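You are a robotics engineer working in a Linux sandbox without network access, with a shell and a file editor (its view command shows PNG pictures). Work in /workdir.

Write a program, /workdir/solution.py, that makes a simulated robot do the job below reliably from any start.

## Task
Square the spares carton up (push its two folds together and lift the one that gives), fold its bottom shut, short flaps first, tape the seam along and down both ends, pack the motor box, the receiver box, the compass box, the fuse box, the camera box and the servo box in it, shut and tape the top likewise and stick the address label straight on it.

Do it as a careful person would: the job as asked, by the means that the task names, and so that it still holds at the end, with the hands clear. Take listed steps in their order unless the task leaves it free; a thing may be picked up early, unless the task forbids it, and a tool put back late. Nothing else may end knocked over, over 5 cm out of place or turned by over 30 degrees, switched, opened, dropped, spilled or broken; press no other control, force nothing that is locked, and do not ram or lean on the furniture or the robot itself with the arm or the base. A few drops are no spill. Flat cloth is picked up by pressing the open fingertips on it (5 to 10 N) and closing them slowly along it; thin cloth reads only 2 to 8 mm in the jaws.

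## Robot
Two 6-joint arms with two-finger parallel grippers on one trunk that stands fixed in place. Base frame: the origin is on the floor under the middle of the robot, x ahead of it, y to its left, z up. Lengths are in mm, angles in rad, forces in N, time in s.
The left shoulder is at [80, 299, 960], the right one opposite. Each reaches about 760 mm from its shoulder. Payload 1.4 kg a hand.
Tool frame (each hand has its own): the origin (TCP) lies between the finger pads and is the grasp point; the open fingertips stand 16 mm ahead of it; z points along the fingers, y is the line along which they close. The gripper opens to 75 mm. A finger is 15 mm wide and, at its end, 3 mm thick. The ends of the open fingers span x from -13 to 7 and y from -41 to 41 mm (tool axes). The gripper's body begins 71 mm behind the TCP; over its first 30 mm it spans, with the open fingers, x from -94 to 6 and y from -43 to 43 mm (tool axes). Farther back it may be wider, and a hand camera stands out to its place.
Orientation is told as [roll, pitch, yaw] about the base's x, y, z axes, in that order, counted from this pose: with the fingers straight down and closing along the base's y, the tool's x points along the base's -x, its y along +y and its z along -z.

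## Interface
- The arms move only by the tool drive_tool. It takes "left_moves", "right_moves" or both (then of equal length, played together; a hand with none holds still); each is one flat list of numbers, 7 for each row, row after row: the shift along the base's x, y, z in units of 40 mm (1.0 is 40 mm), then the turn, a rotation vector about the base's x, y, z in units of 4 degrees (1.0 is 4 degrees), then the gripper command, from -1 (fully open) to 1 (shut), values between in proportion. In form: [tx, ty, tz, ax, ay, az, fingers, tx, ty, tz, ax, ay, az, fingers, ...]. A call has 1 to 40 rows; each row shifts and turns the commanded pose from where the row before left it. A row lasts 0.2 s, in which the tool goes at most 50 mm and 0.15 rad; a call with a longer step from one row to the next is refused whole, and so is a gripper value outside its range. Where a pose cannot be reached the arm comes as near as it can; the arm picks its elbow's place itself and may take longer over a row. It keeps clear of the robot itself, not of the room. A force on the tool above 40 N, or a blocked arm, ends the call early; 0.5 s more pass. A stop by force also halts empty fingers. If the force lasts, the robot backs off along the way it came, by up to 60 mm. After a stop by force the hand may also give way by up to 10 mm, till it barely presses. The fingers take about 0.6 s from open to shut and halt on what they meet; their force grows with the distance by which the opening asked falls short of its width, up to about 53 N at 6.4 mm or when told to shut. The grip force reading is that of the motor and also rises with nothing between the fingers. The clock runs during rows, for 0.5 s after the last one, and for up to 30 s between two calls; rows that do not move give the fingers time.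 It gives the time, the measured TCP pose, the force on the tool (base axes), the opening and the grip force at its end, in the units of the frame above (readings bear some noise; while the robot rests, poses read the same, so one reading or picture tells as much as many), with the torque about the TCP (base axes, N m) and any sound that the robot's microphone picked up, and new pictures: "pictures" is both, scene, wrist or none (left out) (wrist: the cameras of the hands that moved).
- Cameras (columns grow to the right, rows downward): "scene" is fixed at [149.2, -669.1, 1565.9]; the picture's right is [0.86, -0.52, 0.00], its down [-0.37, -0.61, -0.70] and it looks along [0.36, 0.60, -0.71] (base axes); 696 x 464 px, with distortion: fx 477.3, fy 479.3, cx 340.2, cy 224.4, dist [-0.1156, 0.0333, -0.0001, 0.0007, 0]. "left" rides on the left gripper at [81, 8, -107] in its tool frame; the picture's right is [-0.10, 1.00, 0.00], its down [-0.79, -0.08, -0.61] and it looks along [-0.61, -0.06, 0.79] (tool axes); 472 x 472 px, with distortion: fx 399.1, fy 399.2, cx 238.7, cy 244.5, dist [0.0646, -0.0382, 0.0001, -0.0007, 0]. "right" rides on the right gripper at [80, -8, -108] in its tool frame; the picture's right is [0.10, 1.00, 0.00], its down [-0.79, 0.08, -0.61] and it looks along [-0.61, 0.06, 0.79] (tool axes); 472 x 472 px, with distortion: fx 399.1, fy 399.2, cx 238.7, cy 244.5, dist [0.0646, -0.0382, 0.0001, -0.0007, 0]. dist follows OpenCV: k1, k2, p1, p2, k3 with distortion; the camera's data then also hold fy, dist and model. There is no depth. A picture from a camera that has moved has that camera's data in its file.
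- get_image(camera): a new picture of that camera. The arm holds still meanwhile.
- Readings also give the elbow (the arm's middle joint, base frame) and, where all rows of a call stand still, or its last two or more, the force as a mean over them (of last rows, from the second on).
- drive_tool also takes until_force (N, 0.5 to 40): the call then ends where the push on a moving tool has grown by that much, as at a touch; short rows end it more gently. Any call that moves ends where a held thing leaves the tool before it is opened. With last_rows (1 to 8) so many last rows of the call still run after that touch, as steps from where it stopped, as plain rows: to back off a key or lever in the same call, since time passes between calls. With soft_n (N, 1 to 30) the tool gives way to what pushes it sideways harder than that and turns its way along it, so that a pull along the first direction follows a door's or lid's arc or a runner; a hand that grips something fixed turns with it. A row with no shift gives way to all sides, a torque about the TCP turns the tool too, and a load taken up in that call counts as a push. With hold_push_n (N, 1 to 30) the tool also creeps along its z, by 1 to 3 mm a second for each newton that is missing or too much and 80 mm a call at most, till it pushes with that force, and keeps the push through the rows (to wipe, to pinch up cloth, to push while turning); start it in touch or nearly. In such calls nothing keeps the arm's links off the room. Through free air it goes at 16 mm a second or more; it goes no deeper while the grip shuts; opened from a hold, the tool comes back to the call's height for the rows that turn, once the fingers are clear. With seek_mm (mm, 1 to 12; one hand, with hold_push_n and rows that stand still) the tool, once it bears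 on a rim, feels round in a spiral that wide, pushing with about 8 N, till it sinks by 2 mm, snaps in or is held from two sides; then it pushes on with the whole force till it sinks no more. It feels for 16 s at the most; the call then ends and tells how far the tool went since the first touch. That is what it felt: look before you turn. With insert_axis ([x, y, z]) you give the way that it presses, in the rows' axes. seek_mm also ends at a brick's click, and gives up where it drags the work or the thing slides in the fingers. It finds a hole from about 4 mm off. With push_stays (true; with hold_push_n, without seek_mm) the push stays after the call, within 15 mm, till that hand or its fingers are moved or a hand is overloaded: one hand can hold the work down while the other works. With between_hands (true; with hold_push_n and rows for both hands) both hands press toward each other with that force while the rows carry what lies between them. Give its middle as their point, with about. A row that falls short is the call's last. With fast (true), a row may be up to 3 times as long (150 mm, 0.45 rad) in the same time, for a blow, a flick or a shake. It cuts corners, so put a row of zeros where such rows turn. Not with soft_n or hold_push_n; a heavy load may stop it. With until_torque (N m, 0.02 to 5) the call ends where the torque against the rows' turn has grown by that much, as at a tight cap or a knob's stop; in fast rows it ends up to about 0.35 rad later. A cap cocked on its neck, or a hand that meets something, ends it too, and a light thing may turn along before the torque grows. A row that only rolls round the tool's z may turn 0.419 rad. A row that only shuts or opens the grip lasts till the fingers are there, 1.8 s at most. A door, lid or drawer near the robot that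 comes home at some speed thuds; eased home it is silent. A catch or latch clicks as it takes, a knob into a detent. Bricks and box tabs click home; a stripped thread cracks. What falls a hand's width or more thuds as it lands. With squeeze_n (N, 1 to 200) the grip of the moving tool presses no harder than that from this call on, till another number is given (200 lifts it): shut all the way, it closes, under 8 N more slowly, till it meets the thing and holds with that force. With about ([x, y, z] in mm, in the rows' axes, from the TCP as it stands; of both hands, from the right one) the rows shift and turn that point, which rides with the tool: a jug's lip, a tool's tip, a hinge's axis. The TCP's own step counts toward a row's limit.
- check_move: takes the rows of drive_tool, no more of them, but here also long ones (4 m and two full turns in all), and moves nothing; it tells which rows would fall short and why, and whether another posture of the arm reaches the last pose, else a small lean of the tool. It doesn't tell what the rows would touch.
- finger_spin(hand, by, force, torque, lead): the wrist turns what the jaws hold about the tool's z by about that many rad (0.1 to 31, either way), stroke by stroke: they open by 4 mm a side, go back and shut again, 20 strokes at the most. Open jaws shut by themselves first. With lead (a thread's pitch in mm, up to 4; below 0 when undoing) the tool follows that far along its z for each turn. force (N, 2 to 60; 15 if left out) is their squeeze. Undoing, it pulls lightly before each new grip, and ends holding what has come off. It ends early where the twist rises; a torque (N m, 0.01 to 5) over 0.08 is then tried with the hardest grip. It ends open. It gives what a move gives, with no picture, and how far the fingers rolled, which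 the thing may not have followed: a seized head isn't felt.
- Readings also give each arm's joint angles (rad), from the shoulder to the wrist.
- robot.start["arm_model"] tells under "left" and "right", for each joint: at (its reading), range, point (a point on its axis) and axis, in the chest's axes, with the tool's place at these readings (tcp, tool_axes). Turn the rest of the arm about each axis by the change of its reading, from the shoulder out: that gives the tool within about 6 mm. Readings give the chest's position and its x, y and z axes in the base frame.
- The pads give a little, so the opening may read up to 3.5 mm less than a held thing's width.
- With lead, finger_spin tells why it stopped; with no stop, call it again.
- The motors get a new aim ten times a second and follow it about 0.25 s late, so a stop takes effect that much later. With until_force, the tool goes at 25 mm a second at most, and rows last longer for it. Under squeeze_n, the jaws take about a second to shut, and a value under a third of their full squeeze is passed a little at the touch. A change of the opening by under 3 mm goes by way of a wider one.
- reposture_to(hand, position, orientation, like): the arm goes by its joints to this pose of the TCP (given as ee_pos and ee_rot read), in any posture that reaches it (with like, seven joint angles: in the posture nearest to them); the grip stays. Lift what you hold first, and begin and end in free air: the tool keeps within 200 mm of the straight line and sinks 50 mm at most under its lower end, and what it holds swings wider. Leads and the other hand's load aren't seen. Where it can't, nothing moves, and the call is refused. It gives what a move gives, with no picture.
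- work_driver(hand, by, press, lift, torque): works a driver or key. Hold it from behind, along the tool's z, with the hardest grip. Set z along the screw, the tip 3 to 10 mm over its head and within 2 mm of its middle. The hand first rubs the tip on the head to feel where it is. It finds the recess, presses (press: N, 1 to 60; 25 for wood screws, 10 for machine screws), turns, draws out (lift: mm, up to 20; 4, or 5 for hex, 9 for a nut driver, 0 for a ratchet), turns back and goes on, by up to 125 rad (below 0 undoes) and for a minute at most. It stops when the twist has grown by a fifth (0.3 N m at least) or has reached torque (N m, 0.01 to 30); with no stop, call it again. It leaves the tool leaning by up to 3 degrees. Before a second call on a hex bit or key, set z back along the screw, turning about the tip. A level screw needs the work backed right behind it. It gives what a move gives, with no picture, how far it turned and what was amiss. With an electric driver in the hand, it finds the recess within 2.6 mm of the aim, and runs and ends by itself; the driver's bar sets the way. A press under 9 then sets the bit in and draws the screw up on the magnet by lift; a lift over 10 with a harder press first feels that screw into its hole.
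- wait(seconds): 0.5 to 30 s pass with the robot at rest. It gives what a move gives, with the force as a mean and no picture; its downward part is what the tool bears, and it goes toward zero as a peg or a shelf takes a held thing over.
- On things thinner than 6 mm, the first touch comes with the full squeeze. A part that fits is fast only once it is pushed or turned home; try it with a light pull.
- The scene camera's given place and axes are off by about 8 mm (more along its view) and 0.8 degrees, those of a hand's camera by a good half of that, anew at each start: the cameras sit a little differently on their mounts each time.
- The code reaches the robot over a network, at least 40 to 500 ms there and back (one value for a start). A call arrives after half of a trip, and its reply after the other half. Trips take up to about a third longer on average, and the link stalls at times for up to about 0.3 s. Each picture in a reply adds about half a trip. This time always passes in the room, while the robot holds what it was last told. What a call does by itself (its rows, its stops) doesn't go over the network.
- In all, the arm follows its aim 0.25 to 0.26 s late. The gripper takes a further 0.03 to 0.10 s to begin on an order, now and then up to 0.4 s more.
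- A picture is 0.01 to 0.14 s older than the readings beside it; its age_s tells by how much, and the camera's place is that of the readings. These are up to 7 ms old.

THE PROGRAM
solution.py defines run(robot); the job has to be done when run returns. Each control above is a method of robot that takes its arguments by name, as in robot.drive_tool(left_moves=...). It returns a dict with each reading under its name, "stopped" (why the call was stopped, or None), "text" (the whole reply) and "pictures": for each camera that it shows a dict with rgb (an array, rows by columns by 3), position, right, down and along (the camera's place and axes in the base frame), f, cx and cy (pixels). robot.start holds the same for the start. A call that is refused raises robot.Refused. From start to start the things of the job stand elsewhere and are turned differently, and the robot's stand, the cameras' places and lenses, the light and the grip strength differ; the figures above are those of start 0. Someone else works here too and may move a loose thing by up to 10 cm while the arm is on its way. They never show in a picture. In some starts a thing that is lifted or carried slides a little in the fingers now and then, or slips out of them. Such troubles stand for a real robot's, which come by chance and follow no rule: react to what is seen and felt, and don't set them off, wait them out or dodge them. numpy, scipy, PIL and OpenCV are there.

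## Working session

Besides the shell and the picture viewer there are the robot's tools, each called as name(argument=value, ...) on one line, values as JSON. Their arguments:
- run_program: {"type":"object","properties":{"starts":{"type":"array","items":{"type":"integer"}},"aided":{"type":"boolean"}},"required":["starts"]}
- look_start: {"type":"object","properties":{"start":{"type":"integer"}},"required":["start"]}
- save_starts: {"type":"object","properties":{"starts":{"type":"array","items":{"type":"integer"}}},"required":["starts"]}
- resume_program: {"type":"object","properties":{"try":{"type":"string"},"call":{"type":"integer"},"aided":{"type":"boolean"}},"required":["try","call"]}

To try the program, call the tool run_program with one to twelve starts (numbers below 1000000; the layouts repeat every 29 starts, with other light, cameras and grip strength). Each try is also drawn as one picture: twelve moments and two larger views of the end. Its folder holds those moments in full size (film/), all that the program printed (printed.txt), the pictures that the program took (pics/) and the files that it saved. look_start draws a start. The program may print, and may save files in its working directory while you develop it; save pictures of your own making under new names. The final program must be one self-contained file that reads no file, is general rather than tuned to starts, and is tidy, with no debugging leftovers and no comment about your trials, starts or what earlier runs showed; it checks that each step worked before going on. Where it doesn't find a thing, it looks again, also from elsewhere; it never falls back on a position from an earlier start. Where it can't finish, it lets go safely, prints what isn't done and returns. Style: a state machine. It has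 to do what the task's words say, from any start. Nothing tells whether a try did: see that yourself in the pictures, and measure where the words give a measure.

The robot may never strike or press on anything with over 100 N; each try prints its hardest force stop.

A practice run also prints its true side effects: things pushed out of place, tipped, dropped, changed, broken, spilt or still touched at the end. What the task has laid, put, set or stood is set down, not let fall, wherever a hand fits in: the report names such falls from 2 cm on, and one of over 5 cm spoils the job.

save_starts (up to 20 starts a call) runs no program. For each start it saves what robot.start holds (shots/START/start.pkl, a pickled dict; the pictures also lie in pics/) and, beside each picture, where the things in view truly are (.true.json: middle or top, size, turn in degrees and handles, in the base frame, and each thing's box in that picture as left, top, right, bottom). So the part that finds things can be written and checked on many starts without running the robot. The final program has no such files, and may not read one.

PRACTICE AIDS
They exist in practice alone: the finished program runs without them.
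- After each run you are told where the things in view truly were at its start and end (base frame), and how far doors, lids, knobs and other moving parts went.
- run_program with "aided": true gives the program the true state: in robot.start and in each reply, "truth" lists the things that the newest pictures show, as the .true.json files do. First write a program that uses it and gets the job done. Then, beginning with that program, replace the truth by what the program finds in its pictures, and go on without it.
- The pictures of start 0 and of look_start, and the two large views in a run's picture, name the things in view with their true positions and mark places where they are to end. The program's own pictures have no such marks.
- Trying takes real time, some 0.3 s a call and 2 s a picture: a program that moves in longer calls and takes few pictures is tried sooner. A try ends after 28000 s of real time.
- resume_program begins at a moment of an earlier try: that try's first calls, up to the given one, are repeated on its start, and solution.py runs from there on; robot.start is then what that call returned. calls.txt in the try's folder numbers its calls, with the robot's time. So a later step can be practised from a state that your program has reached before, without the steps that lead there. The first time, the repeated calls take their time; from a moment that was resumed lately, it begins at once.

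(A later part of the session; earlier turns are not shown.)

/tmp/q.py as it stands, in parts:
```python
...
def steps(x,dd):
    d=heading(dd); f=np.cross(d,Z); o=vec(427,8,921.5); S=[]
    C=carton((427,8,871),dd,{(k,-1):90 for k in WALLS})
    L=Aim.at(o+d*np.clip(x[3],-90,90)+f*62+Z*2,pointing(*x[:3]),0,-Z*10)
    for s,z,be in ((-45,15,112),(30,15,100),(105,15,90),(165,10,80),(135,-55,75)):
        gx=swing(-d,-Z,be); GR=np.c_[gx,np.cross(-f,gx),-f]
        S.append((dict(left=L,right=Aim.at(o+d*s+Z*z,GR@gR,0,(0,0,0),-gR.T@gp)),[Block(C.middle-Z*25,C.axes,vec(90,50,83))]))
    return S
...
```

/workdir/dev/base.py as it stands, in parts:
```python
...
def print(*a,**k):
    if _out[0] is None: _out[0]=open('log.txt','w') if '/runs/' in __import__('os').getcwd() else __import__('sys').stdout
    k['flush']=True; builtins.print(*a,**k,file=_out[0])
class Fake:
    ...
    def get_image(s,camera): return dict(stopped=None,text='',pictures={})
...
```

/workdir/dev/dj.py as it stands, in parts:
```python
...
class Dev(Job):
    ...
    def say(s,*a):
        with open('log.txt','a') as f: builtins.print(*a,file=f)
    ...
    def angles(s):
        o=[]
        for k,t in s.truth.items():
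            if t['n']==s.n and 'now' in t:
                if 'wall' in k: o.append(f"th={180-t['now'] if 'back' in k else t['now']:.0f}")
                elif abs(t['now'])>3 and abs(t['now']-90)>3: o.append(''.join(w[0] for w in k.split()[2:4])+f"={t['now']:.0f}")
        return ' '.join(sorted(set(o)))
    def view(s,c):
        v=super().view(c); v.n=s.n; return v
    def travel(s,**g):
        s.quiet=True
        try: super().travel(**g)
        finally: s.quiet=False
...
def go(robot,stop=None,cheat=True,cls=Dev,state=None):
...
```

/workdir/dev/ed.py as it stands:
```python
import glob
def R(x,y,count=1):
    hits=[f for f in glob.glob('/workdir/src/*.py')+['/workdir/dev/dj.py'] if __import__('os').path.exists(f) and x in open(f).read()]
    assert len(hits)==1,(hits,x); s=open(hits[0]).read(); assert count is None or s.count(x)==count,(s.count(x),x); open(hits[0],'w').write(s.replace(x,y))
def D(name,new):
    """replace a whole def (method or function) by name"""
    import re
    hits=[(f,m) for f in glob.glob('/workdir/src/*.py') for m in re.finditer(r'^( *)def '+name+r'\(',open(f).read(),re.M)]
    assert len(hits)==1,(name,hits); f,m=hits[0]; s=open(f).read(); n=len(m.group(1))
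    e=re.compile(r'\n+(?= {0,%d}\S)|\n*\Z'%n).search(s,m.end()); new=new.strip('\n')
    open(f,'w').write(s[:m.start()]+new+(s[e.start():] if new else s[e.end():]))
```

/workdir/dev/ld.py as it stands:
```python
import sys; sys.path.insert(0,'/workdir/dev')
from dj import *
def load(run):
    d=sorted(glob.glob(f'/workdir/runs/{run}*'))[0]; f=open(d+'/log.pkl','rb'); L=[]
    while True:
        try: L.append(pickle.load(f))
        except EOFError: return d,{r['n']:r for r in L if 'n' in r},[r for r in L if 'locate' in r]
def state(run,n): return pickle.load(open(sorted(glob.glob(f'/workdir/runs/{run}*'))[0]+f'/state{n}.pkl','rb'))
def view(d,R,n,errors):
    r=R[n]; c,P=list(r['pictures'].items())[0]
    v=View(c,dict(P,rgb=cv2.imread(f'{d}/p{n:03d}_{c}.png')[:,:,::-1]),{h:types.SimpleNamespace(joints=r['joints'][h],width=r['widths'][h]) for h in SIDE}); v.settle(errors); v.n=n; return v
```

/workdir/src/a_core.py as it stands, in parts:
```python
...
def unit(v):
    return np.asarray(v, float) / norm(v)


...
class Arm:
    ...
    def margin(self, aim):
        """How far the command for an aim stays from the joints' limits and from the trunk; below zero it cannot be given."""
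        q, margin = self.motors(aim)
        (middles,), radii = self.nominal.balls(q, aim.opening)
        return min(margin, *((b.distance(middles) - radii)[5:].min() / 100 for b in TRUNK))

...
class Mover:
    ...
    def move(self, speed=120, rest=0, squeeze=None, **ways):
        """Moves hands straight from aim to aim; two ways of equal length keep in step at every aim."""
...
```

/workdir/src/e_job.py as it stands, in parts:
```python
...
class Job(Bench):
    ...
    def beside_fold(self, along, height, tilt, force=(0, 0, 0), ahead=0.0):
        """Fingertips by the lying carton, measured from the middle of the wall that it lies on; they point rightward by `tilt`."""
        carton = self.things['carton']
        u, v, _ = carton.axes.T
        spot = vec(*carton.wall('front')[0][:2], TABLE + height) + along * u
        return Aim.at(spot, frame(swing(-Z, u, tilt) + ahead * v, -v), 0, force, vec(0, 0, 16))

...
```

```bash
cd /workdir; cat src/c_sight.py
```

```text
from b_things import *  # build: skip


# ---------------------------------------------------------------- seeing

MOUNTS = {'left': (vec(79.8, 8.1, -107.9), turn([-0.4971, -0.5479, 1.6013])),
          'right': (vec(79.8, -8.1, -107.9), turn([-0.5337, -0.4848, 1.4151]))}
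SAG = np.r_[np.zeros(8), -1.6, 0, rad(-0.78)]
CHAIN_DOUBT = np.r_[rad([0.6, 0.4, 0.4, 2.7, 2, 2.5]), 8, 3, 1, rad([0.25, 0.35])]
MOUNT_DOUBT = vec(3, 3, 5.5, 0.006, 0.006, 0.006)
DOUBTS = {'scene': vec(10, 10, 15, 0.016, 0.016, 0.016), **dict.fromkeys(SIDE, np.r_[MOUNT_DOUBT, CHAIN_DOUBT])}
PLAY = {'scene': vec(1, 1, 2, 0.001, 0.001, 0.001), **dict.fromkeys(SIDE, vec(1, 1, 1, 0.004, 0.004, 0.004))}
HUES = {'red': (2, 15, 0.55), 'orange': (22, 13, 0.65), 'tape': (30, 14, 0.6), 'card': (34, 20, 0.33), 'yellow': (49, 15, 0.65),
        'green': (138, 25, 0.42), 'blue': (215, 22, 0.52), 'purple': (268, 25, 0.42)}
SEEN_TIP = vec(3.5, 2.8, 16.8)


def true_chain(side, errors):
    return Chain(side, SAG + errors[..., 6:])


def sample(image, pixels):
    return map_coordinates(image, [pixels[..., 1], pixels[..., 0]], order=1, mode='nearest')


class View:
    """One picture, freed of distortion and colour cast, with the camera's pose as the robot reads it."""

    def __init__(self, camera, picture, arms):
        self.camera = camera
        self.focal, self.centre = vec(picture['f'], picture.get('fy', picture['f'])), vec(picture['cx'], picture['cy'])
        lens = np.array([[self.focal[0], 0, self.centre[0]], [0, self.focal[1], self.centre[1]], [0, 0, 1]])
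        self.size = picture['rgb'].shape[1::-1]
        maps = cv2.initUndistortRectifyMap(lens, vec(*picture.get('dist', [0] * 5)), None, lens, self.size, cv2.CV_32FC1)
        rgb = cv2.remap(np.float32(picture['rgb']), *maps, cv2.INTER_LINEAR, borderMode=cv2.BORDER_REPLICATE)
        rgb = cv2.GaussianBlur(rgb, (0, 0), 0.7) + 1
        grey = rgb[(rgb.min(-1) > 0.82 * rgb.max(-1)) & (abs(rgb.max(-1) - 160) < 85)]
        grey = grey if len(grey) > 3000 else np.full((1, 3), 150.0)
        self.rgb = np.float32(rgb / np.median(grey / grey.mean(1, keepdims=True), 0) / np.median(grey))
        self.hue, self.saturation, self.value = cv2.split(cv2.cvtColor(self.rgb, cv2.COLOR_RGB2HSV))
        self.given = vec(*picture['position']), turn(turn_of(np.column_stack([picture[k] for k in ('right', 'down', 'along')])))
        self.arms = {side: (arm.joints, arm.width) for side, arm in arms.items()}
        if camera in SIDE:
            axes = self.given[1] @ MOUNTS[camera][1].T
            self.joints = Chain(camera).posture(self.given[0] - axes @ MOUNTS[camera][0], axes)[0]
        self.place, self.axes = self.given
        self.open = np.ones(self.value.shape, np.float32)
        self.tints = {}

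    def eye(self, errors):
        """The camera's true pose, given the errors of its mount and, for a hand's camera, of the joints."""
        place, axes = self.given
        if self.camera in SIDE:
            place, axes = true_chain(self.camera, errors).tool(self.joints)
            place, axes = place + axes @ MOUNTS[self.camera][0], axes @ MOUNTS[self.camera][1]
        return place + axes @ errors[:3], axes @ turn(errors[3:6])

    def settle(self, errors):
        """Takes the camera's true pose and marks where the robot's own arms are in the way."""
        self.place, self.axes = self.eye(errors[self.camera])
        self.open[:] = 0
        self.open[7:-7, 7:-7] = 1
        for side, (joints, width) in self.arms.items():
            if side == self.camera:
                place, axes = true_chain(side, errors[side]).tool(self.joints)
                finger = np.array([(x, width / 2 + y, z) for z, xs, ys in [(18, (-12, 6), (-2, 5)), (-42, (-50, 8), (-2, 27)),
                                                                           (-71, (-94, 8), (-3, 28))] for x in xs for y in ys])
                for solid in (finger, finger * vec(1, -1, 1), block((-42, 0, -80), (104, 130, 26)).corners()):
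                    cv2.fillConvexPoly(self.open, cv2.convexHull(np.int32(self.pixels(place + solid @ axes.T))), 0)
                continue
            middles, radii = true_chain(side, errors[side]).balls(joints, width)
            for pixel, depth, radius in zip(self.pixels(middles[0]), self.depths(middles[0]), radii):
                if depth > radius:
                    cv2.circle(self.open, np.int32(pixel), int((radius + 14) * self.focal[0] / depth), 0, -1)

    def depths(self, points):
        return (points - self.place) @ self.axes[:, 2]

    def pixels(self, points):
        local = (points - self.place) @ self.axes
        return local[..., :2] / np.maximum(local[..., 2:], 10) * self.focal + self.centre

    def tint(self, name):
        """How much each pixel has a colour, from 0 to 1."""
        if name not in self.tints:
            if name in HUES:
                hue, width, full = HUES[name]
                share = np.clip(1.25 * self.saturation / full - 0.25, 0, 1) * np.clip((width - abs(wrap(self.hue - hue))) / 6, 0, 1)
            elif name in SHEET_PROBES:
                share = np.clip(0.5 + (0.82 - self.rgb[..., 2] / self.rgb[..., 0]) * (4 if name == 'ink' else -4), 0, 1)
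            else:
                share = (0.85 - self.value) / 0.4 if name == 'dark' else (self.value - 0.6) / 0.9
                share = np.clip(share, 0, 1) * np.clip(((0.45 if name == 'dark' else 0.3) - self.saturation) / 0.2, 0, 1)
            self.tints[name] = np.float32(share)
        return self.tints[name]

    def evidence(self, name):
        """1 where a colour shows, a little under 0 where it does not and 0 where nothing can be seen."""
        return cv2.GaussianBlur(np.clip(2.4 * self.tint(name) - 0.8, -0.2, 1) * self.open, (0, 0), 1.5)

    def outline(self, blocks):
        """Points that should show on the outlines of the blocks: two corners and a share for each, its normal and its block."""
        corners = [b.corners() for b in blocks]
        firsts, stacked = np.cumsum([0] + [len(c) for c in corners]), np.concatenate(corners)
        pixels, ahead = self.pixels(stacked), self.depths(stacked) > 10
        covered, rows = {}, [np.zeros((0, 4))]
        for index, b in enumerate(blocks):
            own = slice(firsts[index], firsts[index + 1])
            if b.tint and ahead[own].any():
                hull = firsts[index] + cv2.convexHull(np.float32(pixels[own]), returnPoints=False)[:, 0]
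                cover = covered.setdefault(b.tint, np.zeros_like(self.open))
                cv2.fillConvexPoly(cover, np.int32(pixels[hull] * 8), 1, shift=3)
                following = np.roll(hull, -1)
                lengths = norm(pixels[following] - pixels[hull], axis=1) * (ahead[hull] & ahead[following])
                marks = np.r_[0, np.cumsum(np.minimum(lengths, 400))]
                edge, share = np.divmod(np.interp(np.arange(2, marks[-1], 7), marks, range(len(marks))), 1)
                edge = edge.astype(int)
                keep = (np.minimum(share, 1 - share) * lengths[edge] > 2) | bool(b.radii)
                rows.append(np.c_[hull[edge], following[edge], share, np.full(len(edge), index)][keep])
        rows = np.concatenate(rows)
        a, b, owner = rows[:, [0, 1, 3]].astype(int).T
        points = stacked[a] + rows[:, 2:3] * (stacked[b] - stacked[a])
        normals = (pixels[b] - pixels[a])[:, ::-1] * (1, -1)
        normals /= norm(normals, axis=1, keepdims=True) + 1e-9
        spots = self.pixels(points)
        shows = (sample(self.open, spots + 3 * normals) > 0.9) & (sample(self.open, spots - 3 * normals) > 0.9)
        for index, other in enumerate(blocks):
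            own, others = shows & (owner == index), shows & (owner != index)
            shows[others] = ~other.hides(self.place, points[others])
            for step in (2.5, 6) if own.any() else ():
                shows[own] &= sample(covered[other.tint], spots[own] + step * normals[own]) < 0.3
        return a[shows], b[shows], rows[shows, 2:3], points[shows], normals[shows], owner[shows]

    def edges(self, tint, spots, normals, reach):
        """How far along its normal from each spot the colour ends (nan where it does not)."""
        steps = np.arange(-reach - 3, reach + 4)
        line = spots[:, None] + steps[:, None] * normals[:, None]
        share = sample(self.tint(tint), line)
        drop = (share[:, :-6] + share[:, 1:-5] + share[:, 2:-4] - share[:, 4:-2] - share[:, 5:-1] - share[:, 6:]) / 3
        drop *= sample(self.open, line[:, 6:])
        best = (drop * (1 - 0.4 * abs(steps[3:-3]) / reach)).argmax(1)
        fine = steps[best + 3, None] + np.arange(-2, 2.1, 0.5)
        colours = np.stack([sample(self.rgb[..., k], spots[:, None] + fine[..., None] * normals[:, None]) for k in range(3)], -1)
        slope = (np.diff(colours, axis=1) ** 2).sum(-1) + 1e-9
        return np.where(drop[np.arange(len(best)), best] > 0.3, (slope * (fine[:, 1:] - 0.25)).sum(1) / slope.sum(1), np.nan)


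@dataclass
class Finding:
    """A thing as the pictures show it, the number of outline points that should show and the share of them that does."""
    thing: Thing
    count: int
    support: float
    doubt: np.ndarray


class Sight:
    """Fits the things' shapes to pictures, and with them the errors of the cameras' mounts and of the joints."""

    def __init__(self):
        self.errors = {camera: np.zeros(len(doubt)) for camera, doubt in DOUBTS.items()}
        self.tips = {}
        self.random = np.random.default_rng(0)

    def find_tips(self, side, views):
        """The open fingertips are the highest points of what stays dark in all pictures of a hand."""
        light = np.uint8(230 * np.mean([np.minimum(view.value + view.saturation, 1.1) for view in views], 0))
        tips = []
        for left in (85, 295):
            _, dark = cv2.threshold(light[155:275, left:left + 100], 0, 1, cv2.THRESH_BINARY_INV | cv2.THRESH_OTSU)
            _, labels, sizes, _ = cv2.connectedComponentsWithStats(cv2.morphologyEx(dark, cv2.MORPH_OPEN, None))
            rows, columns = np.nonzero(labels == 1 + sizes[1:, cv2.CC_STAT_AREA].argmax())
            tips.append((left + columns[rows < rows.min() + 4].mean(), 155 + rows.min()))
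        self.tips[side] = (tips - views[0].centre) / views[0].focal
        self.errors[side][:3] = least_squares(lambda shift: self.tip_misses(side, np.r_[shift, 0, 0, 0]), np.zeros(3)).x

    def tip_misses(self, side, errors):
        place, axes = MOUNTS[side]
        local = (((SEEN_TIP + 37.5 * Y) * [(1, -1, 1), (1, 1, 1)] - place) @ axes - errors[:3]) @ turn(errors[3:6])
        return 400 * (local[:, :2] / local[:, 2:] - self.tips[side]).ravel()

    def probes(self, thing):
        """Points within the coloured parts of a thing, by colour."""
        if thing.name == 'sheet':
            return {tint: thing.place + points @ thing.axes.T for tint, points in SHEET_PROBES.items()}
        points = {}
        for b in thing.blocks:
            if b.tint:
                corners = b.corners()[::7 if b.radii else 1]
                points.setdefault(b.tint, []).extend([*(b.middle + share * (corners - b.middle) for share in (0.92, 0.55))])
        return {tint: self.random.permutation(np.concatenate(found))[:90] for tint, found in points.items()}

    def best_of(self, score, tried, jitter, rounds=7):
        """Improves on the best of the tried guesses by ever smaller random changes."""
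        for k in range(rounds):
            best = tried[np.argsort(-score(tried))[:60 // (k + 1)]]
            tried = np.r_[best, best[self.random.integers(len(best), size=500)] + self.random.normal(size=(500, len(jitter))) * jitter * 0.65 ** k]
        return tried[score(tried).argmax()]

    def seek(self, thing, views, span, degrees, shun=()):
        """The thing, slid by up to span (x, y) and turned by up to so many degrees to where its colours show best."""
        probes = {tint: points - thing.middle for tint, points in self.probes(thing).items()}
        maps = [(view, tint, view.evidence(tint)) for view in views for tint in probes]
        limits = vec(*span, degrees)

        def score(guesses):
            places = thing.middle + guesses * (1, 1, 0)
            points = {tint: places[:, None] + p @ about(2, rad(guesses[:, 2])).swapaxes(1, 2) for tint, p in probes.items()}
            total = sum(cv2.remap(seen, np.float32(view.pixels(points[tint])), None, cv2.INTER_LINEAR).mean(1) for view, tint, seen in maps)
            return total - 99 * sum(b.distance(places) < 25 for b in shun) - 99 * (abs(guesses) > 1.3 * limits).any(1)

        count = int(np.clip(np.prod(span) / 20, 600, 6000))
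        best = self.best_of(score, self.random.uniform(-1, 1, (count, 3)) * limits, np.minimum(limits / 3, (20, 20, 25)))
        return thing.slid(thing.middle + best, best[2])

    def showing(self, thing, view):
        """How well a thing's colours show at its place in a picture, up to 1."""
        return np.mean([sample(view.evidence(tint), view.pixels(points)).mean() for tint, points in self.probes(thing).items()])

    def align(self, side, views, things):
        """A first guess at an arm's joint errors: those with which known things fall on their colours in its pictures."""
        maps = [(view, view.evidence(tint), points) for thing in things for tint, points in self.probes(thing).items() for view in views]
        mount = MOUNTS[side][0] + MOUNTS[side][1] @ self.errors[side][:3]

        def score(guesses):
            total = -0.03 * ((guesses / CHAIN_DOUBT) ** 2).sum(1)
            poses = {view: Chain(side, SAG + guesses).tool(view.joints) for view in views}
            for view, seen, points in maps:
                places, axes = poses[view]
                local = (points - (places + axes @ mount)[:, None]) @ (axes @ MOUNTS[side][1])
                pixels = local[..., :2] / np.maximum(local[..., 2:], 10) * view.focal + view.centre
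                total += cv2.remap(seen, np.float32(pixels), None, cv2.INTER_LINEAR).sum(1) / 30
            return total

        self.errors[side][6:] = self.best_of(score, self.random.normal(size=(2000, 11)) * CHAIN_DOUBT, CHAIN_DOUBT / 2)

    def fit(self, views, wanted, others=(), reaches=(12, 8, 5, 3, 3), calibrate=False):
        """Fits outlines to edges. `wanted` pairs each thing with the doubt in each of its ways to vary."""
        sizes = [len(doubt) for _, doubt in wanted] + [6] * len(views) + [len(d) for d in DOUBTS.values()]
        slots = dict(zip([*range(len(wanted)), *views, *DOUBTS], np.split(np.arange(sum(sizes)), np.cumsum(sizes))))
        state = np.zeros(sum(sizes))
        for camera, doubt in DOUBTS.items():
            state[slots[camera]] = self.errors[camera] / doubt

        def varied(k, step=0.0):
            return wanted[k][0].varied((state[slots[k]] + step) * wanted[k][1])

        def corners(thing):
            return np.concatenate([b.corners() for b in thing.blocks])

        for reach in reaches:
            things = [varied(k) for k in range(len(wanted))]
            blocks = [b for thing in things for b in thing.blocks]
            owners = np.repeat(range(len(things)), [len(thing.blocks) for thing in things])
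            slopes = [np.array([(corners(varied(k, step)) - base) / 0.01 if doubt else 0 * base
                                for step, doubt in zip(0.01 * np.eye(sizes[k]), wanted[k][1])])
                      for k, base in enumerate(map(corners, things))]
            firsts = np.cumsum([0] + [slope.shape[1] for slope in slopes])
            rows, misses, whose = [], [], []
            for view in views:
                errors = self.errors[view.camera].copy()
                errors[:6] += state[slots[view]] * PLAY[view.camera]
                view.settle({**self.errors, view.camera: errors})
                outline = view.outline(blocks + [replace(b, tint='') for thing in others for b in thing.blocks])
                a, b, share, points, normals, owner = outline
                spots, miss = view.pixels(points), np.zeros(len(points))
                for index in set(owner):
                    miss[owner == index] = view.edges(blocks[index].tint, spots[owner == index], normals[owner == index], reach)
                pull = np.c_[normals * view.focal, -(normals * (spots - view.centre)).sum(1)] @ view.axes.T / view.depths(points)[:, None]
                row = np.zeros((len(points), len(state)))
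                for k, slope in enumerate(slopes):
                    own = owners[owner] == k
                    moved = slope[:, a[own] - firsts[k]] * (1 - share[own]) + slope[:, b[own] - firsts[k]] * share[own]
                    row[np.ix_(own, slots[k])] = (moved * pull[own]).sum(-1).T
                slope = np.zeros((len(points), len(errors)))
                for k, step in enumerate(1e-4 * np.eye(len(errors) if calibrate else 6, len(errors))):
                    place, axes = view.eye(errors + step)
                    slope[:, k] = -(pull * (place - view.place + np.cross(turn_of(axes @ view.axes.T), points - view.place))).sum(1) / 1e-4
                row[:, slots[view]] = slope[:, :6] * PLAY[view.camera]
                row[:, slots[view.camera]] = slope * DOUBTS[view.camera] * calibrate
                rows.append(row), misses.append(miss), whose.append(owners[owner])
            for side in SIDE if calibrate else ():
                miss, row = self.tip_misses(side, self.errors[side]), np.zeros((4, len(state)))
                row[:, slots[side]] = np.array([self.tip_misses(side, self.errors[side] + step) - miss for step in np.diag(DOUBTS[side])]).T
                rows.append(row), misses.append(-miss), whose.append(np.full(4, -1))
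            rows, misses, whose = map(np.concatenate, (rows, misses, whose))
            row, miss, edge, step = rows[~np.isnan(misses)], misses[~np.isnan(misses)], whose[~np.isnan(misses)] >= 0, 0 * state
            for scale in np.geomspace(reach, max(reach / 5, 0.8), 5):
                weights = np.where(edge, 1 / (1 + ((miss - row @ step) / scale) ** 2) / max(scale, 2) ** 2, 1)
                normal = row.T @ (row * weights[:, None]) + np.eye(len(state))
                step = np.linalg.solve(normal, row.T @ (weights * miss) - state)
            state += step
            for camera in DOUBTS if calibrate else ():
                self.errors[camera] = state[slots[camera]] * DOUBTS[camera]
        good, doubts = abs(misses - rows @ step) < 2, np.sqrt(np.diag(np.linalg.inv(normal)))
        return [Finding(varied(k), (whose == k).sum(), good[whose == k].sum() / max((whose == k).sum(), 1), doubts[slots[k]] * doubt)
                for k, (_, doubt) in enumerate(wanted)]


def slit_contrast(carton, views):
    """How dark the slits between the flaps are where they should show on the flat carton."""
    points = np.array([[carton.at(-30 + across, end * along, 6) for across in range(-4, 5)] for end in (1, -1) for along in range(62, 122, 6)])
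    contrasts = [0.0]
    for view in views:
        value = sample(view.value, view.pixels(points))
        contrasts.extend((1 - value.min(1) / value.max(1))[sample(view.open, view.pixels(points)).min(1) > 0.9])
    return np.median(contrasts)
```

```bash
cd /workdir; dev/lg 035_start7 200 open_carton | head -50; dev/lg 035_start4 200 open_carton | head -24
```

```text
--- 035_start7
== open_carton #86 t=150
 #89 L[450 177 742] e[-2 -7 2] F[0 18 3] w0 R[434 -194 739] e[2 6 -1] F[-4 -21 1] w0
 #90 L[451 170 845] e[1 15 -5] F[-2 8 1] w0 R[436 -199 739] e[4 2 -1] F[1 -4 3] w0
 #91 L[445 53 937] e[-7 -142 62] F[1 0 1] w0 R[436 -219 739] e[6 22 -26] F[0 -2 3] w0 th=60 !! stops so far: 1, the hardest at 40 N stopped in row 11 (left hand): the force on the tool passed its lim
!! TROUBLE a move ended early: stopped in row 11 (left hand): the force on the tool passed its limit at 40 N (the readings are from after the stop); the commanded pose is now the measured one
 #95 L[448 63 982] e[-1 -1 -2] F[-2 0 0] w0 th=17 !! heard: thud stops so far: 1, the hardest at 40 N
 #96 R[441 -219 790] e[2 2 0] F[1 0 0] w0 th=17 !! stops so far: 1, the hardest at 40 N
 #97 L[285 396 988] e[-5 -4 -2] F[1 0 1] w75 th=17 !! stops so far: 1, the hardest at 40 N
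 #98 R[291 -394 990] e[1 6 0] F[0 0 1] w75 th=17 !! stops so far: 1, the hardest at 40 N
== square_carton #99 t=175
 #100 L[440 -12 747] e[-2 -5 0] F[-2 -1 0] w75 th=17 !! stops so far: 1, the hardest at 40 N
 #102 R[444 -6 750] e[2 1 4] F[-1 0 0] w75 th=17 !! stops so far: 1, the hardest at 40 N
 see[101, 103, 104] NONE carton[449 -5 768] D86 sh17 fl[0 1 0 0 0 nan 0 1] sup0.44/245
 !! CHEAT
 #105 L[465 220 764] e[-1 1 -3] F[-3 -2 0] w18 th=17 !! stops so far: 1, the hardest at 40 N
 #106 R[434 -215 795] e[-1 1 0] F[0 1 1] w50 th=17 !! stops so far: 1, the hardest at 40 N
 #107 L[464 195 741] e[0 8 0] F[1 3 5] w0 R[437 -163 787] e[-2 -1 0] F[-1 -1 0] w50 th=17 !! stops so far: 1, the hardest at 40 N
 #108 R[497 -15 936] e[46 -30 46] F[-5 -16 18] w56 th=59 !! stops so far: 1, the hardest at 40 N
 #109 L[471 317 874] e[-2 -3 -16] F[0 0 0] w0 th=9 !! stops so far: 1, the hardest at 40 N stopped in row 9 (right hand): the held thing left the tool; the commanded pose is now the measured one
!! TROUBLE a move ended early: stopped in row 9 (right hand): the held thing left the tool; the commanded pose is now the measured one
 #113 L[475 331 919] e[2 3 0] F[0 -1 -1] w0 th=9 !! stops so far: 1, the hardest at 40 N
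 #114 R[421 -16 889] e[8 1 3] F[0 0 0] w50 th=9 !! stops so far: 1, the hardest at 40 N
 #115 L[289 402 990] e[-1 2 0] F[1 0 0] w75 th=9 !! stops so far: 1, the hardest at 40 N
 #116 R[294 -400 993] e[4 0 3] F[1 -1 1] w75 th=9 !! stops so far: 1, the hardest at 40 N
== square_carton #117 t=209
 #118 L[450 -6 769] e[1 -1 2] F[0 -1 1] w75 th=9 !! stops so far: 1, the hardest at 40 N
 #120 R[462 -8 771] e[13 -3 4] F[-2 -1 -1] w75 th=9 !! stops so far: 1, the hardest at 40 N
 see[119, 121, 122] NONE carton[456 140 760] D88 sh9 fl[1 0 0 -1 nan nan nan 0] sup0.53/249
 #123 L[451 -5 768] e[1 0 0] F[1 -3 1] w75 th=9 !! stops so far: 1, the hardest at 40 N
 #125 R[455 -8 768] e[5 -3 1] F[-3 -2 -1] w75 th=9 !! stops so far: 1, the hardest at 40 N
 see[124, 126, 127] NONE carton[456 141 760] D88 sh9 fl[1 0 0 -1 nan 1 0 nan] sup0.48/155
 #128 L[454 -6 771] e[5 -1 4] F[0 0 -1] w75 th=9 !! stops so far: 1, the hardest at 40 N
 #130 R[445 -7 763] e[-4 -2 -5] F[2 1 0] w75 th=9 !! stops so far: 1, the hardest at 40 N
 see[129, 131, 132] NONE carton[456 140 760] D88 sh9 fl[1 0 0 -1 nan nan 0 nan] sup0.52/212
!! TROUBLE the carton does not look as it should
== end #135 t=236
--- 035_start4
== open_carton #112 t=198
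 #115 L[441 176 741] e[-2 -7 1] F[1 18 1] w0 R[431 -195 740] e[1 7 0] F[1 -18 -1] w0
 #116 L[443 168 845] e[1 14 -5] F[1 8 0] w0 R[433 -198 739] e[3 3 -1] F[0 -4 2] w0 th=10 
 #117 L[444 194 875] e[0 1 0] F[0 -1 0] w0 R[427 -243 765] e[-1 -1 0] F[3 0 1] w0 th=21 
== square_carton #118 t=218
 see[120, 122, 123] carton[438 -2 772] D88 sh21 fl[0 0 -1 0 0 0 0 0] d[-1 0 0]+0 true sh21 fl[0 . 0 0 . . 0 0] sup1.00/175
 #126 L[443 195 740] e[-1 7 -1] F[-1 3 5] w0 R[431 -157 795] e[-2 0 -2] F[-2 0 0] w50 th=21 
 #127 R[437 21 891] e[-2 6 1] F[-1 -1 7] w51 th=103 
 #128 L[448 323 891] e[0 1 1] F[-3 -2 0] w0 th=103 
 #129 R[435 76 852] e[-5 -7 2] F[-2 -3 10] w50 th=135 
 #130 R[434 -76 935] e[-1 -1 -1] F[2 1 0] w50 th=82 
== square_carton #131 t=247
 see[133, 135, 136] carton[439 62 822] D88 sh82 fl[0 0 -1 0 0 0 0 0] d[0 0 -1]+0 true sh82 fl[. 0 0 0 . . 0 0] sup0.91/218
== stand_carton #137 t=254
 #140 L[378 174 824] e[-2 -2 2] F[0 7 0] w0 R[373 -47 826] e[-1 3 4] F[-1 -6 0] w0 lb=6 rb=5 th=82 
 #141 L[381 174 959] e[1 -2 2] F[0 4 0] w0 R[372 -47 958] e[-2 3 0] F[0 -4 -1] w0 lb=7 rb=5 th=82 
 #142 L[356 51 960] e[2 -2 3] F[-3 4 -1] w0 R[480 -127 956] e[-4 5 -1] F[1 -3 -1] w0 lb=7 rb=6 th=82 
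 #143 L[376 59 944] e[0 -9 13] F[-4 4 3] w0 R[505 -115 938] e[0 3 7] F[4 -4 0] w0 lb=8 rb=6 th=82 
 #144 L[361 90 933] e[2 -1 2] F[1 -1 -1] w0 R[523 -140 931] e[2 0 0] F[-2 0 0] w0 th=81 
 see[146, 148, 149] carton[430 -34 871] D129 sh99 fl[0 0 0 -1 -1 3 0 1] d[-1 -2 0]-0 true sh99 fl[. 0 . 0 0 2 0 1] sup0.97/263
== fold_short_flaps #150 t=280
 see[152, 154, 155] carton[431 -34 871] D129 sh99 fl[0 0 0 -1 -1 0 0 1] d[0 -2 0]+0 true sh99 fl[. . . 0 0 2 0 1] sup0.96/302
 #158 L[392 12 881] e[0 0 1] F[0 0 2] w0 R[471 -82 879] e[2 -3 -1] F[-1 2 2] w0 lb=131 rb=127 
```

```bash
cd /workdir; cat > /tmp/a.py <<'E'
import sys; sys.path.insert(0,'/workdir/dev')
from ld import *
d,R,L=load('035_start7')
for n in (91,108):
    print(n,R[n]['text'][-330:])
    for t in R[n]['truth']:
        if 'carton' in t['name']: print({k:(np.round(v,0).tolist() if isinstance(v,(list,float)) and k!='handles' else v) for k,v in t.items()})
E
python3 /tmp/a.py | cut -c1-420; ls runs/035_start7 | grep -v png | head -30; grep -n "^9[01]\b" runs/035_start7/calls.txt | cut -c1-200
```

```text
91 l's z of: [1.745, -2.269]
chest position: [-0.1, -0.1, 960.0]
chest axes: [[1.0, 0.0, 0.0001], [0.0, 1.0, 0.0], [-0.0001, 0.0, 1.0]]
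stops so far: 1, the hardest at 40 N
stopped in row 11 (left hand): the force on the tool passed its limit at 40 N (the readings are from after the stop); the commanded pose is now the measured one
{'name': 'spares carton', 'centre': [453.0, 1.0, 841.0], 'size': [220.0, 101.0, 4.0], 'yaw': -92.0, 'tilt': 61, 'foot_top_z': [744.0, 937.0]}
{'name': 'spares carton inside', 'top': [406.0, -68.0, 880.0], 'size': [208.0, 148.0], 'yaw': -92.0}
{'name': 'spares carton left wall', 'centre': [452.0, -27.0, 938.0], 'moves': 'turns', 'axis': [-1.0, 0.0, 0.0], 'pivot': [449.0, -107.0, 936.0], 'now': 60.0, 'shut_open': [90.0, 0.0]}
{'name': 'spares carton back wall', 'centre': [447.0, -162.0, 841.0], 'moves': 'turns', 'axis': [-1.0, 0.0, 0.0], 'pivot': [445.0, -214.0, 744.0], 'now': 120.0, 'shut_open': [90.0, 0.0]}
{'name': 'spares carton left bottom flap', 'centre': [364.0, -24.0, 938.0], 'handles': [[331.0, -48.0, 938.0]], 'moves': 'turns', 'axis': [-0.0, -1.0, -0.0], 'pivot': [405.0, -25.0, 938.0], 'now': 0.0, 'shut_open': [90.0, 0.0]}
{'name': 'spares carton left top flap', 'centre': [539.0, -30.0, 938.0], 'handles': [[571.0, -31.0, 938.0]], 'moves': 'turns', 'axis': [0.0, 1.0, 0.0], 'pivot': [499.0, -29.0, 938.0], 'now': 0.0, 'shut_open': [90.0, 0.0]}
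{'name': 'spares carton back bottom flap', 'centre': [356.0, -159.0, 841.0], 'handles': [[323.0, -175.0, 810.0]], 'moves': 'turns', 'axis': [-0.0, -0.0, -1.0], 'pivot': [396.0, -160.0, 841.0], 'now': -0.0, 'shut_open': [90.0, 0.0]}
{'name': 'spares carton back top flap', 'centre': [538.0, -165.0, 841.0], 'handles': [[570.0, -166.0, 841.0]], 'moves': 'turns', 'axis': [0.0, 0.0, 1.0], 'pivot': [498.0, -164.0, 841.0], 'now': 0.0, 'shut_open': [90.0, 0.0]}
{'name': 'spares carton front bottom flap', 'centre': [362.0, 4.0, 841.0], 'handles': [[330.0, 23.0, 872.0]], 'moves': 'turns', 'axis': [0.0, 0.0, 1.0], 'pivot': [402.0, 3.0, 841.0], 'now': 0.0, 'shut_open': [90.0, 0.0]}
108 orce: 35.7
right_joint angles: [0.571, 0.33, 0.0, 1.768, 0.164, 1.705, 0.815]
right_elbow: [148.9, -243.0, 1210.0]
right joints allow a turn about the tool's z of: [1.222, -2.967]
chest position: [-0.4, -0.4, 960.0]
chest axes: [[1.0, 0.0, 0.0005], [0.0, 1.0, 0.0004], [-0.0005, -0.0004, 1.0]]
stops so far: 1, the hardest at 40 N
{'name': 'spares carton', 'centre': [482.0, 90.0, 778.0], 'size': [220.0, 101.0, 4.0], 'yaw': -83.0, 'tilt': 18, 'foot_top_z': [740.0, 816.0]}
{'name': 'spares carton inside', 'top': [442.0, 110.0, 860.0], 'size': [208.0, 148.0], 'yaw': -83.0}
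{'name': 'spares carton left wall', 'centre': [478.0, 179.0, 826.0], 'moves': 'turns', 'axis': [-1.0, -0.0, 0.0], 'pivot': [487.0, 158.0, 903.0], 'now': 59.0, 'shut_open': [90.0, 0.0]}
{'name': 'spares carton back wall', 'centre': [499.0, 54.0, 936.0], 'moves': 'turns', 'axis': [-1.0, -0.0, 0.0], 'pivot': [511.0, -51.0, 966.0], 'now': 121.0, 'shut_open': [90.0, 0.0]}
{'name': 'spares carton right bottom flap', 'centre': [416.0, -41.0, 896.0], 'handles': [[381.0, -38.0, 874.0]], 'moves': 'turns', 'axis': [-0.0, 0.0, -1.0], 'pivot': [456.0, -38.0, 892.0], 'now': 1.0, 'shut_open': [90.0, 0.0]}
{'name': 'spares carton back bottom flap', 'centre': [409.0, 46.0, 944.0], 'handles': [[380.0, 10.0, 957.0]], 'moves': 'turns', 'axis': [0.0, -1.0, 0.0], 'pivot': [449.0, 50.0, 941.0], 'now': -0.0, 'shut_open': [90.0, 0.0]}
{'name': 'spares carton left top flap', 'centre': [565.0, 187.0, 818.0], 'handles': [[597.0, 190.0, 815.0]], 'moves': 'turns', 'axis': [-0.0, 0.0, -1.0], 'pivot': [525.0, 183.0, 822.0], 'now': -1.0, 'shut_open': [90.0, 0.0]}
{'name': 'spares carton left bottom flap', 'centre': [392.0, 171.0, 833.0], 'handles': [[362.0, 162.0, 861.0]], 'moves': 'turns', 'axis': [0.0, -0.0, 1.0], 'pivot': [432.0, 174.0, 830.0], 'now': 0.0, 'shut_open': [90.0, 0.0]}
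{'name': 'spares carton back top flap', 'centre': [590.0, 62.0, 928.0], 'handles': [[622.0, 65.0, 925.0]], 'moves': 'turns', 'axis': [-0.0, 1.0, -0.0], 'pivot': [549.0, 59.0, 932.0], 'now': 0.0, 'shut_open': [90.0, 0.0]}
calls.txt
film
log.pkl
log.txt
pics
printed.txt
solution.py
state117.npy
state117.pkl
state31.npy
state31.pkl
state44.npy
state44.pkl
state57.npy
state57.pkl
state70.npy
state70.pkl
state71.npy
state71.pkl
state80.npy
state80.pkl
state86.npy
state86.pkl
state99.npy
state99.pkl
90:90 161.7 s drive_tool
91:91 164.4 s drive_tool
```

```bash
cd /workdir; python3 - <<'E'
import sys; sys.path.insert(0,'dev')
from ed import *
R("'chest','left joints','right joints')","'chest','left joints','right joints','stops so far')")
E
cat > dev/x2.py <<'E'
from dj import *
class X(Dev):
    def open_carton(self):
        u = self.things['carton'].axes[:, 0]
        def pinch(angle, press, gap=0.0, height=0.0):
            along, rise = 110 - 220 * cos(rad(angle)), 220 * sin(rad(angle))
            line, down = unit((270 - along) * u - rise * Z), -2 * Z * (height == 0)
            return (self.beside_fold(along - 2 - gap, rise + height, max(25, 5 + 0.45 * angle), press * line + down * (angle == 0)),
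                    self.beside_fold(273 + gap, height, min(5, 50 - 0.85 * angle), down - press * (line @ u) * u))
        def follow(speed, *steps):
            self.move(speed=speed, **dict(zip(SIDE, map(list, zip(*(pinch(*step) for step in steps))))))
        self.travel(**dict(zip(SIDE, pinch(0, 0, 18, 30))))
        follow(60, (0, 0, 14, 1), (0, 0, 14), (0, 0), (0, 18))
        follow(50, (5, 18), (10, 15), (14, 8), (30, 5))
        for a in (40,48,54,58,62,66,70,75,80,85,90):
            follow(40,(a,4)); r=self.robot.get_image(camera='scene'); self.say('   ',a,self.angles(),[t.get('tilt') for t in r['truth'] if t['name']=='spares carton'])
        for c in DOUBTS: self.view(c)
E
cat > solution.py <<'E'
import sys; sys.path.insert(0,'/workdir/dev')
from x2 import go, X as C
def run(robot): go(robot,cls=C)
E
sed -i 's/^class X(Dev)/class XX(Dev)/' dev/x2.py; sed -i 's/X as C/XX as C/' solution.py
```

```text
(no output)
```

resume_program(try="035_start7", call=86, aided=true)

```text
start 7: the program ran to its end; ended at 180 s after 29 calls; force stops 0; side effects: spares carton is still touched; spares carton back is still touched; picture: runs/036_start7/film.png
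truly, at the start (base frame, mm): spares carton middle [299.0, 133.0, 742.0], turned -73.0 degrees; motor box middle [476.0, 552.0, 759.0], turned -139.0 degrees; spares carton inside top [257.0, 121.0, 823.0], turned -73.0 degrees; receiver box middle [349.0, 452.0, 752.0], turned 129.0 degrees; compass box middle [554.0, 183.0, 754.0], turned 64.0 degrees; fuse box middle [513.0, 315.0, 753.0], turned -93.0 degrees; camera box middle [559.0, -8.0, 758.0], turned -17.0 degrees; servo box middle [374.0, 373.0, 754.0], turned -8.0 degrees; address label middle [477.0, -415.0, 815.0], turned -61.0 degrees; spares carton back bottom flap middle [258.0, -46.0, 751.0], turned to 0.0 degrees (shut 90.0, open 0.0); spares carton back wall middle [345.0, -20.0, 751.0], turned to 178.0 degrees (shut 90.0, open 0.0); spares carton front bottom flap middle [212.0, 107.0, 742.0], turned to 0.0 degrees (shut 90.0, open 0.0); spares carton back top flap middle [433.0, 6.0, 751.0], turned to 0.0 degrees (shut 90.0, open 0.0); spares carton left top flap middle [375.0, 187.0, 748.0], turned to 0.0 degrees (shut 90.0, open 0.0); spares carton left bottom flap middle [207.0, 137.0, 748.0], turned to 0.0 degrees (shut 90.0, open 0.0); spares carton left wall middle [291.0, 162.0, 748.0], turned to 2.0 degrees (shut 90.0, open 0.0)
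truly, at the end (base frame, mm): spares carton middle [450.0, -42.0, 853.0], turned -91.0 degrees; motor box middle [476.0, 552.0, 759.0], turned -139.0 degrees; receiver box middle [349.0, 452.0, 752.0], turned 129.0 degrees; compass box middle [306.0, 526.0, 754.0], turned 120.0 degrees; fuse box middle [513.0, 315.0, 753.0], turned -93.0 degrees; camera box middle [563.0, 423.0, 758.0], turned 91.0 degrees; servo box middle [374.0, 373.0, 754.0], turned -8.0 degrees; spares carton left wall middle [447.0, -122.0, 965.0], turned to 89.0 degrees (shut 90.0, open 0.0); spares carton back wall middle [444.0, -206.0, 854.0], turned to 91.0 degrees (shut 90.0, open 0.0); spares carton left bottom flap middle [359.0, -118.0, 965.0], turned to 0.0 degrees (shut 90.0, open 0.0); spares carton right bottom flap middle [359.0, -122.0, 742.0], turned to 0.1 degrees (shut 90.0, open 0.0); spares carton left top flap middle [534.0, -125.0, 965.0], turned to 0.3 degrees (shut 90.0, open 0.0); spares carton back bottom flap middle [352.0, -202.0, 854.0], turned to 0.1 degrees (shut 90.0, open 0.0); spares carton front bottom flap middle [359.0, -38.0, 853.0], turned to 0.0 degrees (shut 90.0, open 0.0); spares carton front top flap middle [541.0, -46.0, 853.0], turned to 0.0 degrees (shut 90.0, open 0.0); red tape gun middle [347.0, -519.0, 769.0], turned 18.0 degrees
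truly, parts that move: spares carton back bottom flap turns from 90 (shut) to 0 (open) degrees: 0 at the start, 0 to 0.1 on the way, 0.1 at the end; spares carton back wall turns from 90 (shut) to 0 (open) degrees: 178 at the start, 91 to 178 on the way, 91 at the end; spares carton front bottom flap turns from 90 (shut) to 0 (open) degrees: 0 at the start, 0 to 0 on the way, 0 at the end; spares carton back top flap turns from 90 (shut) to 0 (open) degrees: 0 at the start, 0 to 0 on the way, 0 at the end; spares carton left top flap turns from 90 (shut) to 0 (open) degrees: 0 at the start, 0 to 0.3 on the way, 0.3 at the end; spares carton left bottom flap turns from 90 (shut) to 0 (open) degrees: 0 at the start, 0 to 0 on the way, 0 at the end; spares carton left wall turns from 90 (shut) to 0 (open) degrees: 2 at the start, 2 to 89 on the way, 89 at the end; spares carton front top flap turns from 90 (shut) to 0 (open) degrees: 0 at the start, 0 to 0 on the way, 0 at the end
```

```bash
cd /workdir; dev/lg 036 220 open_carton
```

```text
--- 036_start7
== open_carton #86 t=150
 #89 L[450 178 742] e[-2 -6 2] F[0 17 2] w0 R[436 -193 740] e[4 7 0] F[-1 -18 1] w0
 #90 L[452 169 846] e[2 15 -4] F[-4 7 1] w0 R[438 -199 739] e[6 1 -1] F[2 -5 3] w0
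 #91 L[452 158 876] e[2 25 -5] F[-3 9 2] w0 R[437 -200 739] e[5 0 -1] F[1 -5 3] w0
 40[21]
 #93 L[452 147 900] e[3 36 -3] F[4 11 4] w0 R[437 -201 738] e[5 -1 -2] F[2 -4 4] w0
 48[24]
 #95 L[452 134 913] e[5 41 -5] F[-1 11 4] w0 R[436 -208 738] e[4 -7 -2] F[0 -6 2] w0
 54[26]
 #97 L[453 125 922] e[6 44 -4] F[-1 11 2] w0 R[437 -212 739] e[5 -11 -1] F[-1 -5 -2] w0
 58[28]
 #99 L[449 90 933] e[3 23 -1] F[0 4 1] w0 R[437 -214 739] e[5 -14 -1] F[2 -5 5] w0 th=40 
 62 th=50 [55]
 #101 L[444 54 938] e[-1 0 -3] F[-2 3 1] w0 R[436 -209 739] e[4 -9 -1] F[2 -4 3] w0 th=62 
 66 th=62 [62]
 #103 L[444 38 946] e[0 -1 0] F[0 2 3] w0 R[436 -209 739] e[4 -8 -1] F[2 -4 1] w0 th=67 
 70 th=67 [67]
 #105 L[444 19 953] e[0 -2 1] F[-2 4 3] w0 R[435 -209 739] e[3 -8 -1] F[0 -3 1] w0 th=72 
 75 th=72 [72]
 #107 L[443 1 959] e[0 -2 2] F[-1 3 3] w0 R[435 -208 739] e[3 -8 -1] F[0 -4 0] w0 th=78 
 80 th=78 [78]
 #109 L[442 -20 963] e[0 -3 4] F[-1 2 3] w0 R[435 -208 740] e[3 -8 0] F[0 -3 1] w0 th=83 
 85 th=83 [83]
 #111 L[440 -42 965] e[0 -6 5] F[-1 2 4] w0 R[435 -208 740] e[3 -7 0] F[0 -3 3] w0 
 90 [89]
== end #115 t=179
```

```bash
cd /workdir; cat > /tmp/a.py <<'E'
import sys; sys.path.insert(0,'/workdir/dev')
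from ld import *
d,R,L=load('036_start7')
for n in range(87,103):
    T={t['name']:t for t in R[n]['truth']}
    print(n,R[n]['clock'],[t['now'] for k,t in T.items() if 'wall' in k],T['spares carton']['centre'],T['spares carton'].get('tilt'),[t['pivot'] for k,t in T.items() if 'wall' in k],R[n]['left_ft_force'],R[n]['right_ft_force'])
E
python3 /tmp/a.py | cut -c1-220; for r in runs/03[1-5]*; do echo $r; grep -A4 "== open_carton" $r/log.txt | cut -c1-130 | sed -n 2,4p; done
```

```text
87 152.2 [2.0, 178.0] [454.0, 72.0, 742.0] 0 [[452.0, 22.0, 749.0], [441.0, -197.0, 749.0]] [-2.4, 0.5, -0.1] [1.7, 0.2, 1.0]
88 154.2 [2.0, 178.0] [454.0, 72.0, 742.0] 0 [[452.0, 22.0, 749.0], [441.0, -197.0, 749.0]] [1.1, -0.5, 0.3] [-0.6, 0.3, -0.7]
89 157.5 [2.0, 178.0] [455.0, 73.0, 742.0] 0 [[453.0, 23.0, 749.0], [443.0, -197.0, 749.0]] [-0.1, 17.1, 2.4] [-1.1, -17.8, 0.9]
90 161.2 [2.0, 178.0] [457.0, 66.0, 814.0] 15 [[455.0, 16.0, 808.0], [446.0, -196.0, 749.0]] [-3.7, 7.3, 1.4] [1.7, -5.1, 2.7]
91 162.9 [2.0, 178.0] [457.0, 59.0, 836.0] 20 [[454.0, 9.0, 826.0], [446.0, -197.0, 749.0]] [-3.3, 9.3, 2.2] [0.8, -4.6, 2.9]
runs/031_start13
runs/031_start14
runs/031_start17
runs/031_start19
runs/031_start2
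runs/031_start20
runs/031_start22
runs/031_start25
runs/031_start3
runs/031_start5
runs/031_start7
runs/031_start9
runs/032_start1
  #72 L[440 179 741] e[-4 -6 1] F[0 17 3] w0 R[436 -191 739] e[-1 8 -1] F[-4 -19 1] w0 th=2 
  #73 L[444 172 843] e[1 16 -7] F[1 7 1] w0 R[440 -195 739] e[2 4 -1] F[2 -3 2] w0 th=2 
  #74 L[444 196 875] e[0 -1 0] F[0 0 -1] w0 R[435 -241 764] e[-1 -2 -1] F[0 0 0] w0 th=13 
runs/032_start3
  #83 L[437 185 741] e[0 -4 1] F[-1 18 0] w0 R[439 -188 738] e[1 8 -2] F[-1 -19 0] w0 th=2 
  #84 L[437 175 845] e[0 16 -5] F[0 7 1] w0 R[439 -195 738] e[1 1 -2] F[-1 -5 1] w0 th=2 
  #85 L[438 199 874] e[2 0 -1] F[0 0 -1] w0 R[436 -240 762] e[-2 -3 -3] F[3 0 0] w0 th=12 
runs/032_start7
runs/032_start9
  #72 L[444 172 741] e[-1 -7 1] F[-1 17 1] w0 R[446 -201 740] e[1 6 0] F[-1 -18 2] w0 th=2 
  #73 L[447 163 846] e[1 13 -4] F[-2 7 0] w0 R[446 -205 740] e[1 1 0] F[0 -3 4] w0 th=2 
  #74 L[446 191 875] e[1 2 0] F[-4 0 0] w0 R[445 -247 763] e[0 -1 -2] F[1 0 -1] w0 th=12 
runs/033_start7
runs/034_start0
runs/034_start4
  #103 L[442 177 741] e[-1 -4 1] F[1 18 1] w0 R[431 -194 739] e[3 9 -1] F[-1 -18 1] w0 th=2 
  #104 L[444 166 844] e[2 14 -6] F[-1 9 1] w0 R[431 -201 739] e[3 3 -1] F[-1 -5 1] w0 th=2 
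  #105 L[446 193 873] e[2 1 -2] F[2 0 0] w0 R[427 -246 765] e[0 -3 0] F[1 0 0] w0 th=14 
runs/034_start5
  #72 L[446 172 741] e[-3 -7 1] F[-2 17 1] w0 R[455 -199 740] e[1 7 0] F[-1 -18 0] w0 th=2 
  #73 L[450 163 845] e[0 14 -5] F[1 8 1] w0 R[456 -205 739] e[1 2 -1] F[-1 -4 2] w0 th=2 
  #74 L[451 190 877] e[2 1 2] F[3 1 0] w0 R[454 -249 765] e[-2 -2 0] F[1 0 0] w0 th=14 
runs/034_start7
runs/035_start0
runs/035_start4
  #115 L[441 176 741] e[-2 -7 1] F[1 18 1] w0 R[431 -195 740] e[1 7 0] F[1 -18 -1] w0 th=2 
  #116 L[443 168 845] e[1 14 -5] F[1 8 0] w0 R[433 -198 739] e[3 3 -1] F[0 -4 2] w0 th=10 
  #117 L[444 194 875] e[0 1 0] F[0 -1 0] w0 R[427 -243 765] e[-1 -1 0] F[3 0 1] w0 th=21 
runs/035_start5
  #76 L[443 169 740] e[-4 -8 0] F[0 17 2] w0 R[456 -203 740] e[1 5 0] F[-1 -17 0] w0 th=2 
  #77 L[445 159 845] e[-2 12 -5] F[0 7 1] w0 R[455 -209 739] e[1 -1 -1] F[0 -3 2] w0 th=2 
  #78 L[445 189 875] e[-1 1 0] F[0 0 -1] w0 R[454 -250 765] e[-1 -2 0] F[0 0 0] w0 th=13 
runs/035_start7
  #89 L[450 177 742] e[-2 -7 2] F[0 18 3] w0 R[434 -194 739] e[2 6 -1] F[-4 -21 1] w0 th=2 
  #90 L[451 170 845] e[1 15 -5] F[-2 8 1] w0 R[436 -199 739] e[4 2 -1] F[1 -4 3] w0 th=2 
  #91 L[445 53 937] e[-7 -142 62] F[1 0 1] w0 R[436 -219 739] e[6 22 -26] F[0 -2 3] w0 th=60 !! stops so far: 1, the hardest at 40Traceback (most recent call last):
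  File "/tmp/a.py", line 6, in <module>
    print(n,R[n]['clock'],[t['now'] for k,t in T.items() if 'wall' in k],T['spares carton']['centre'],T['spares carton'].get('tilt'),[t['pivot'] for k,t in T.items() if 'wall' in k],R[n]['left_ft_force'],R[n]['right_ft_force'])
            ~~~~^^^^^^^^^
KeyError: 'clock'
grep: runs/033_start7/log.txt: No such file or directory
```

```bash
cd /workdir; cat > dev/x2.py <<'E'
from dj import *
class XX(Dev):
    def open_carton(self):
        u = self.things['carton'].axes[:, 0]
        def pinch(angle, press, tl=25, tr=5, gap=0.0, height=0.0):
            along, rise = 110 - 220 * cos(rad(angle)), 220 * sin(rad(angle))
            line, down = unit((270 - along) * u - rise * Z), -2 * Z * (height == 0)
            return (self.beside_fold(along - 2 - gap, rise + height, tl, press * line + down * (angle == 0)),
                    self.beside_fold(273 + gap, height, tr, down - press * (line @ u) * u))
        def follow(speed, *steps):
            self.say(steps[-1],[round(a.margin(p),2) for a,p in zip(self.arms.values(),pinch(*steps[-1]))])
            self.move(speed=speed, rest=1, **dict(zip(SIDE, map(list, zip(*(pinch(*step) for step in steps))))))
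        self.travel(**dict(zip(SIDE, pinch(0, 0, 25,5,18, 30))))
        follow(60, (0, 0,25,5, 14, 1), (0, 0,25,5, 14), (0, 0), (0, 18))
        follow(50, (8, 18))
        for tl,tr in [(25,-10),(25,-20),(25,-32),(25,5),(16,5),(8,5),(-2,5),(25,5),(16,-10),(9,-19),(0,-30),(25,5)]:
            follow(40,(8,18,tl,tr))
            if 'th=2' not in self.angles(): follow(60,(8,8),(0,8),(0,0),(0,0,25,5,8)); follow(60,(0,18),(8,18))
        follow(40,(8,26))
        for c in DOUBTS: self.view(c)
E
```

```text
(no output)
```

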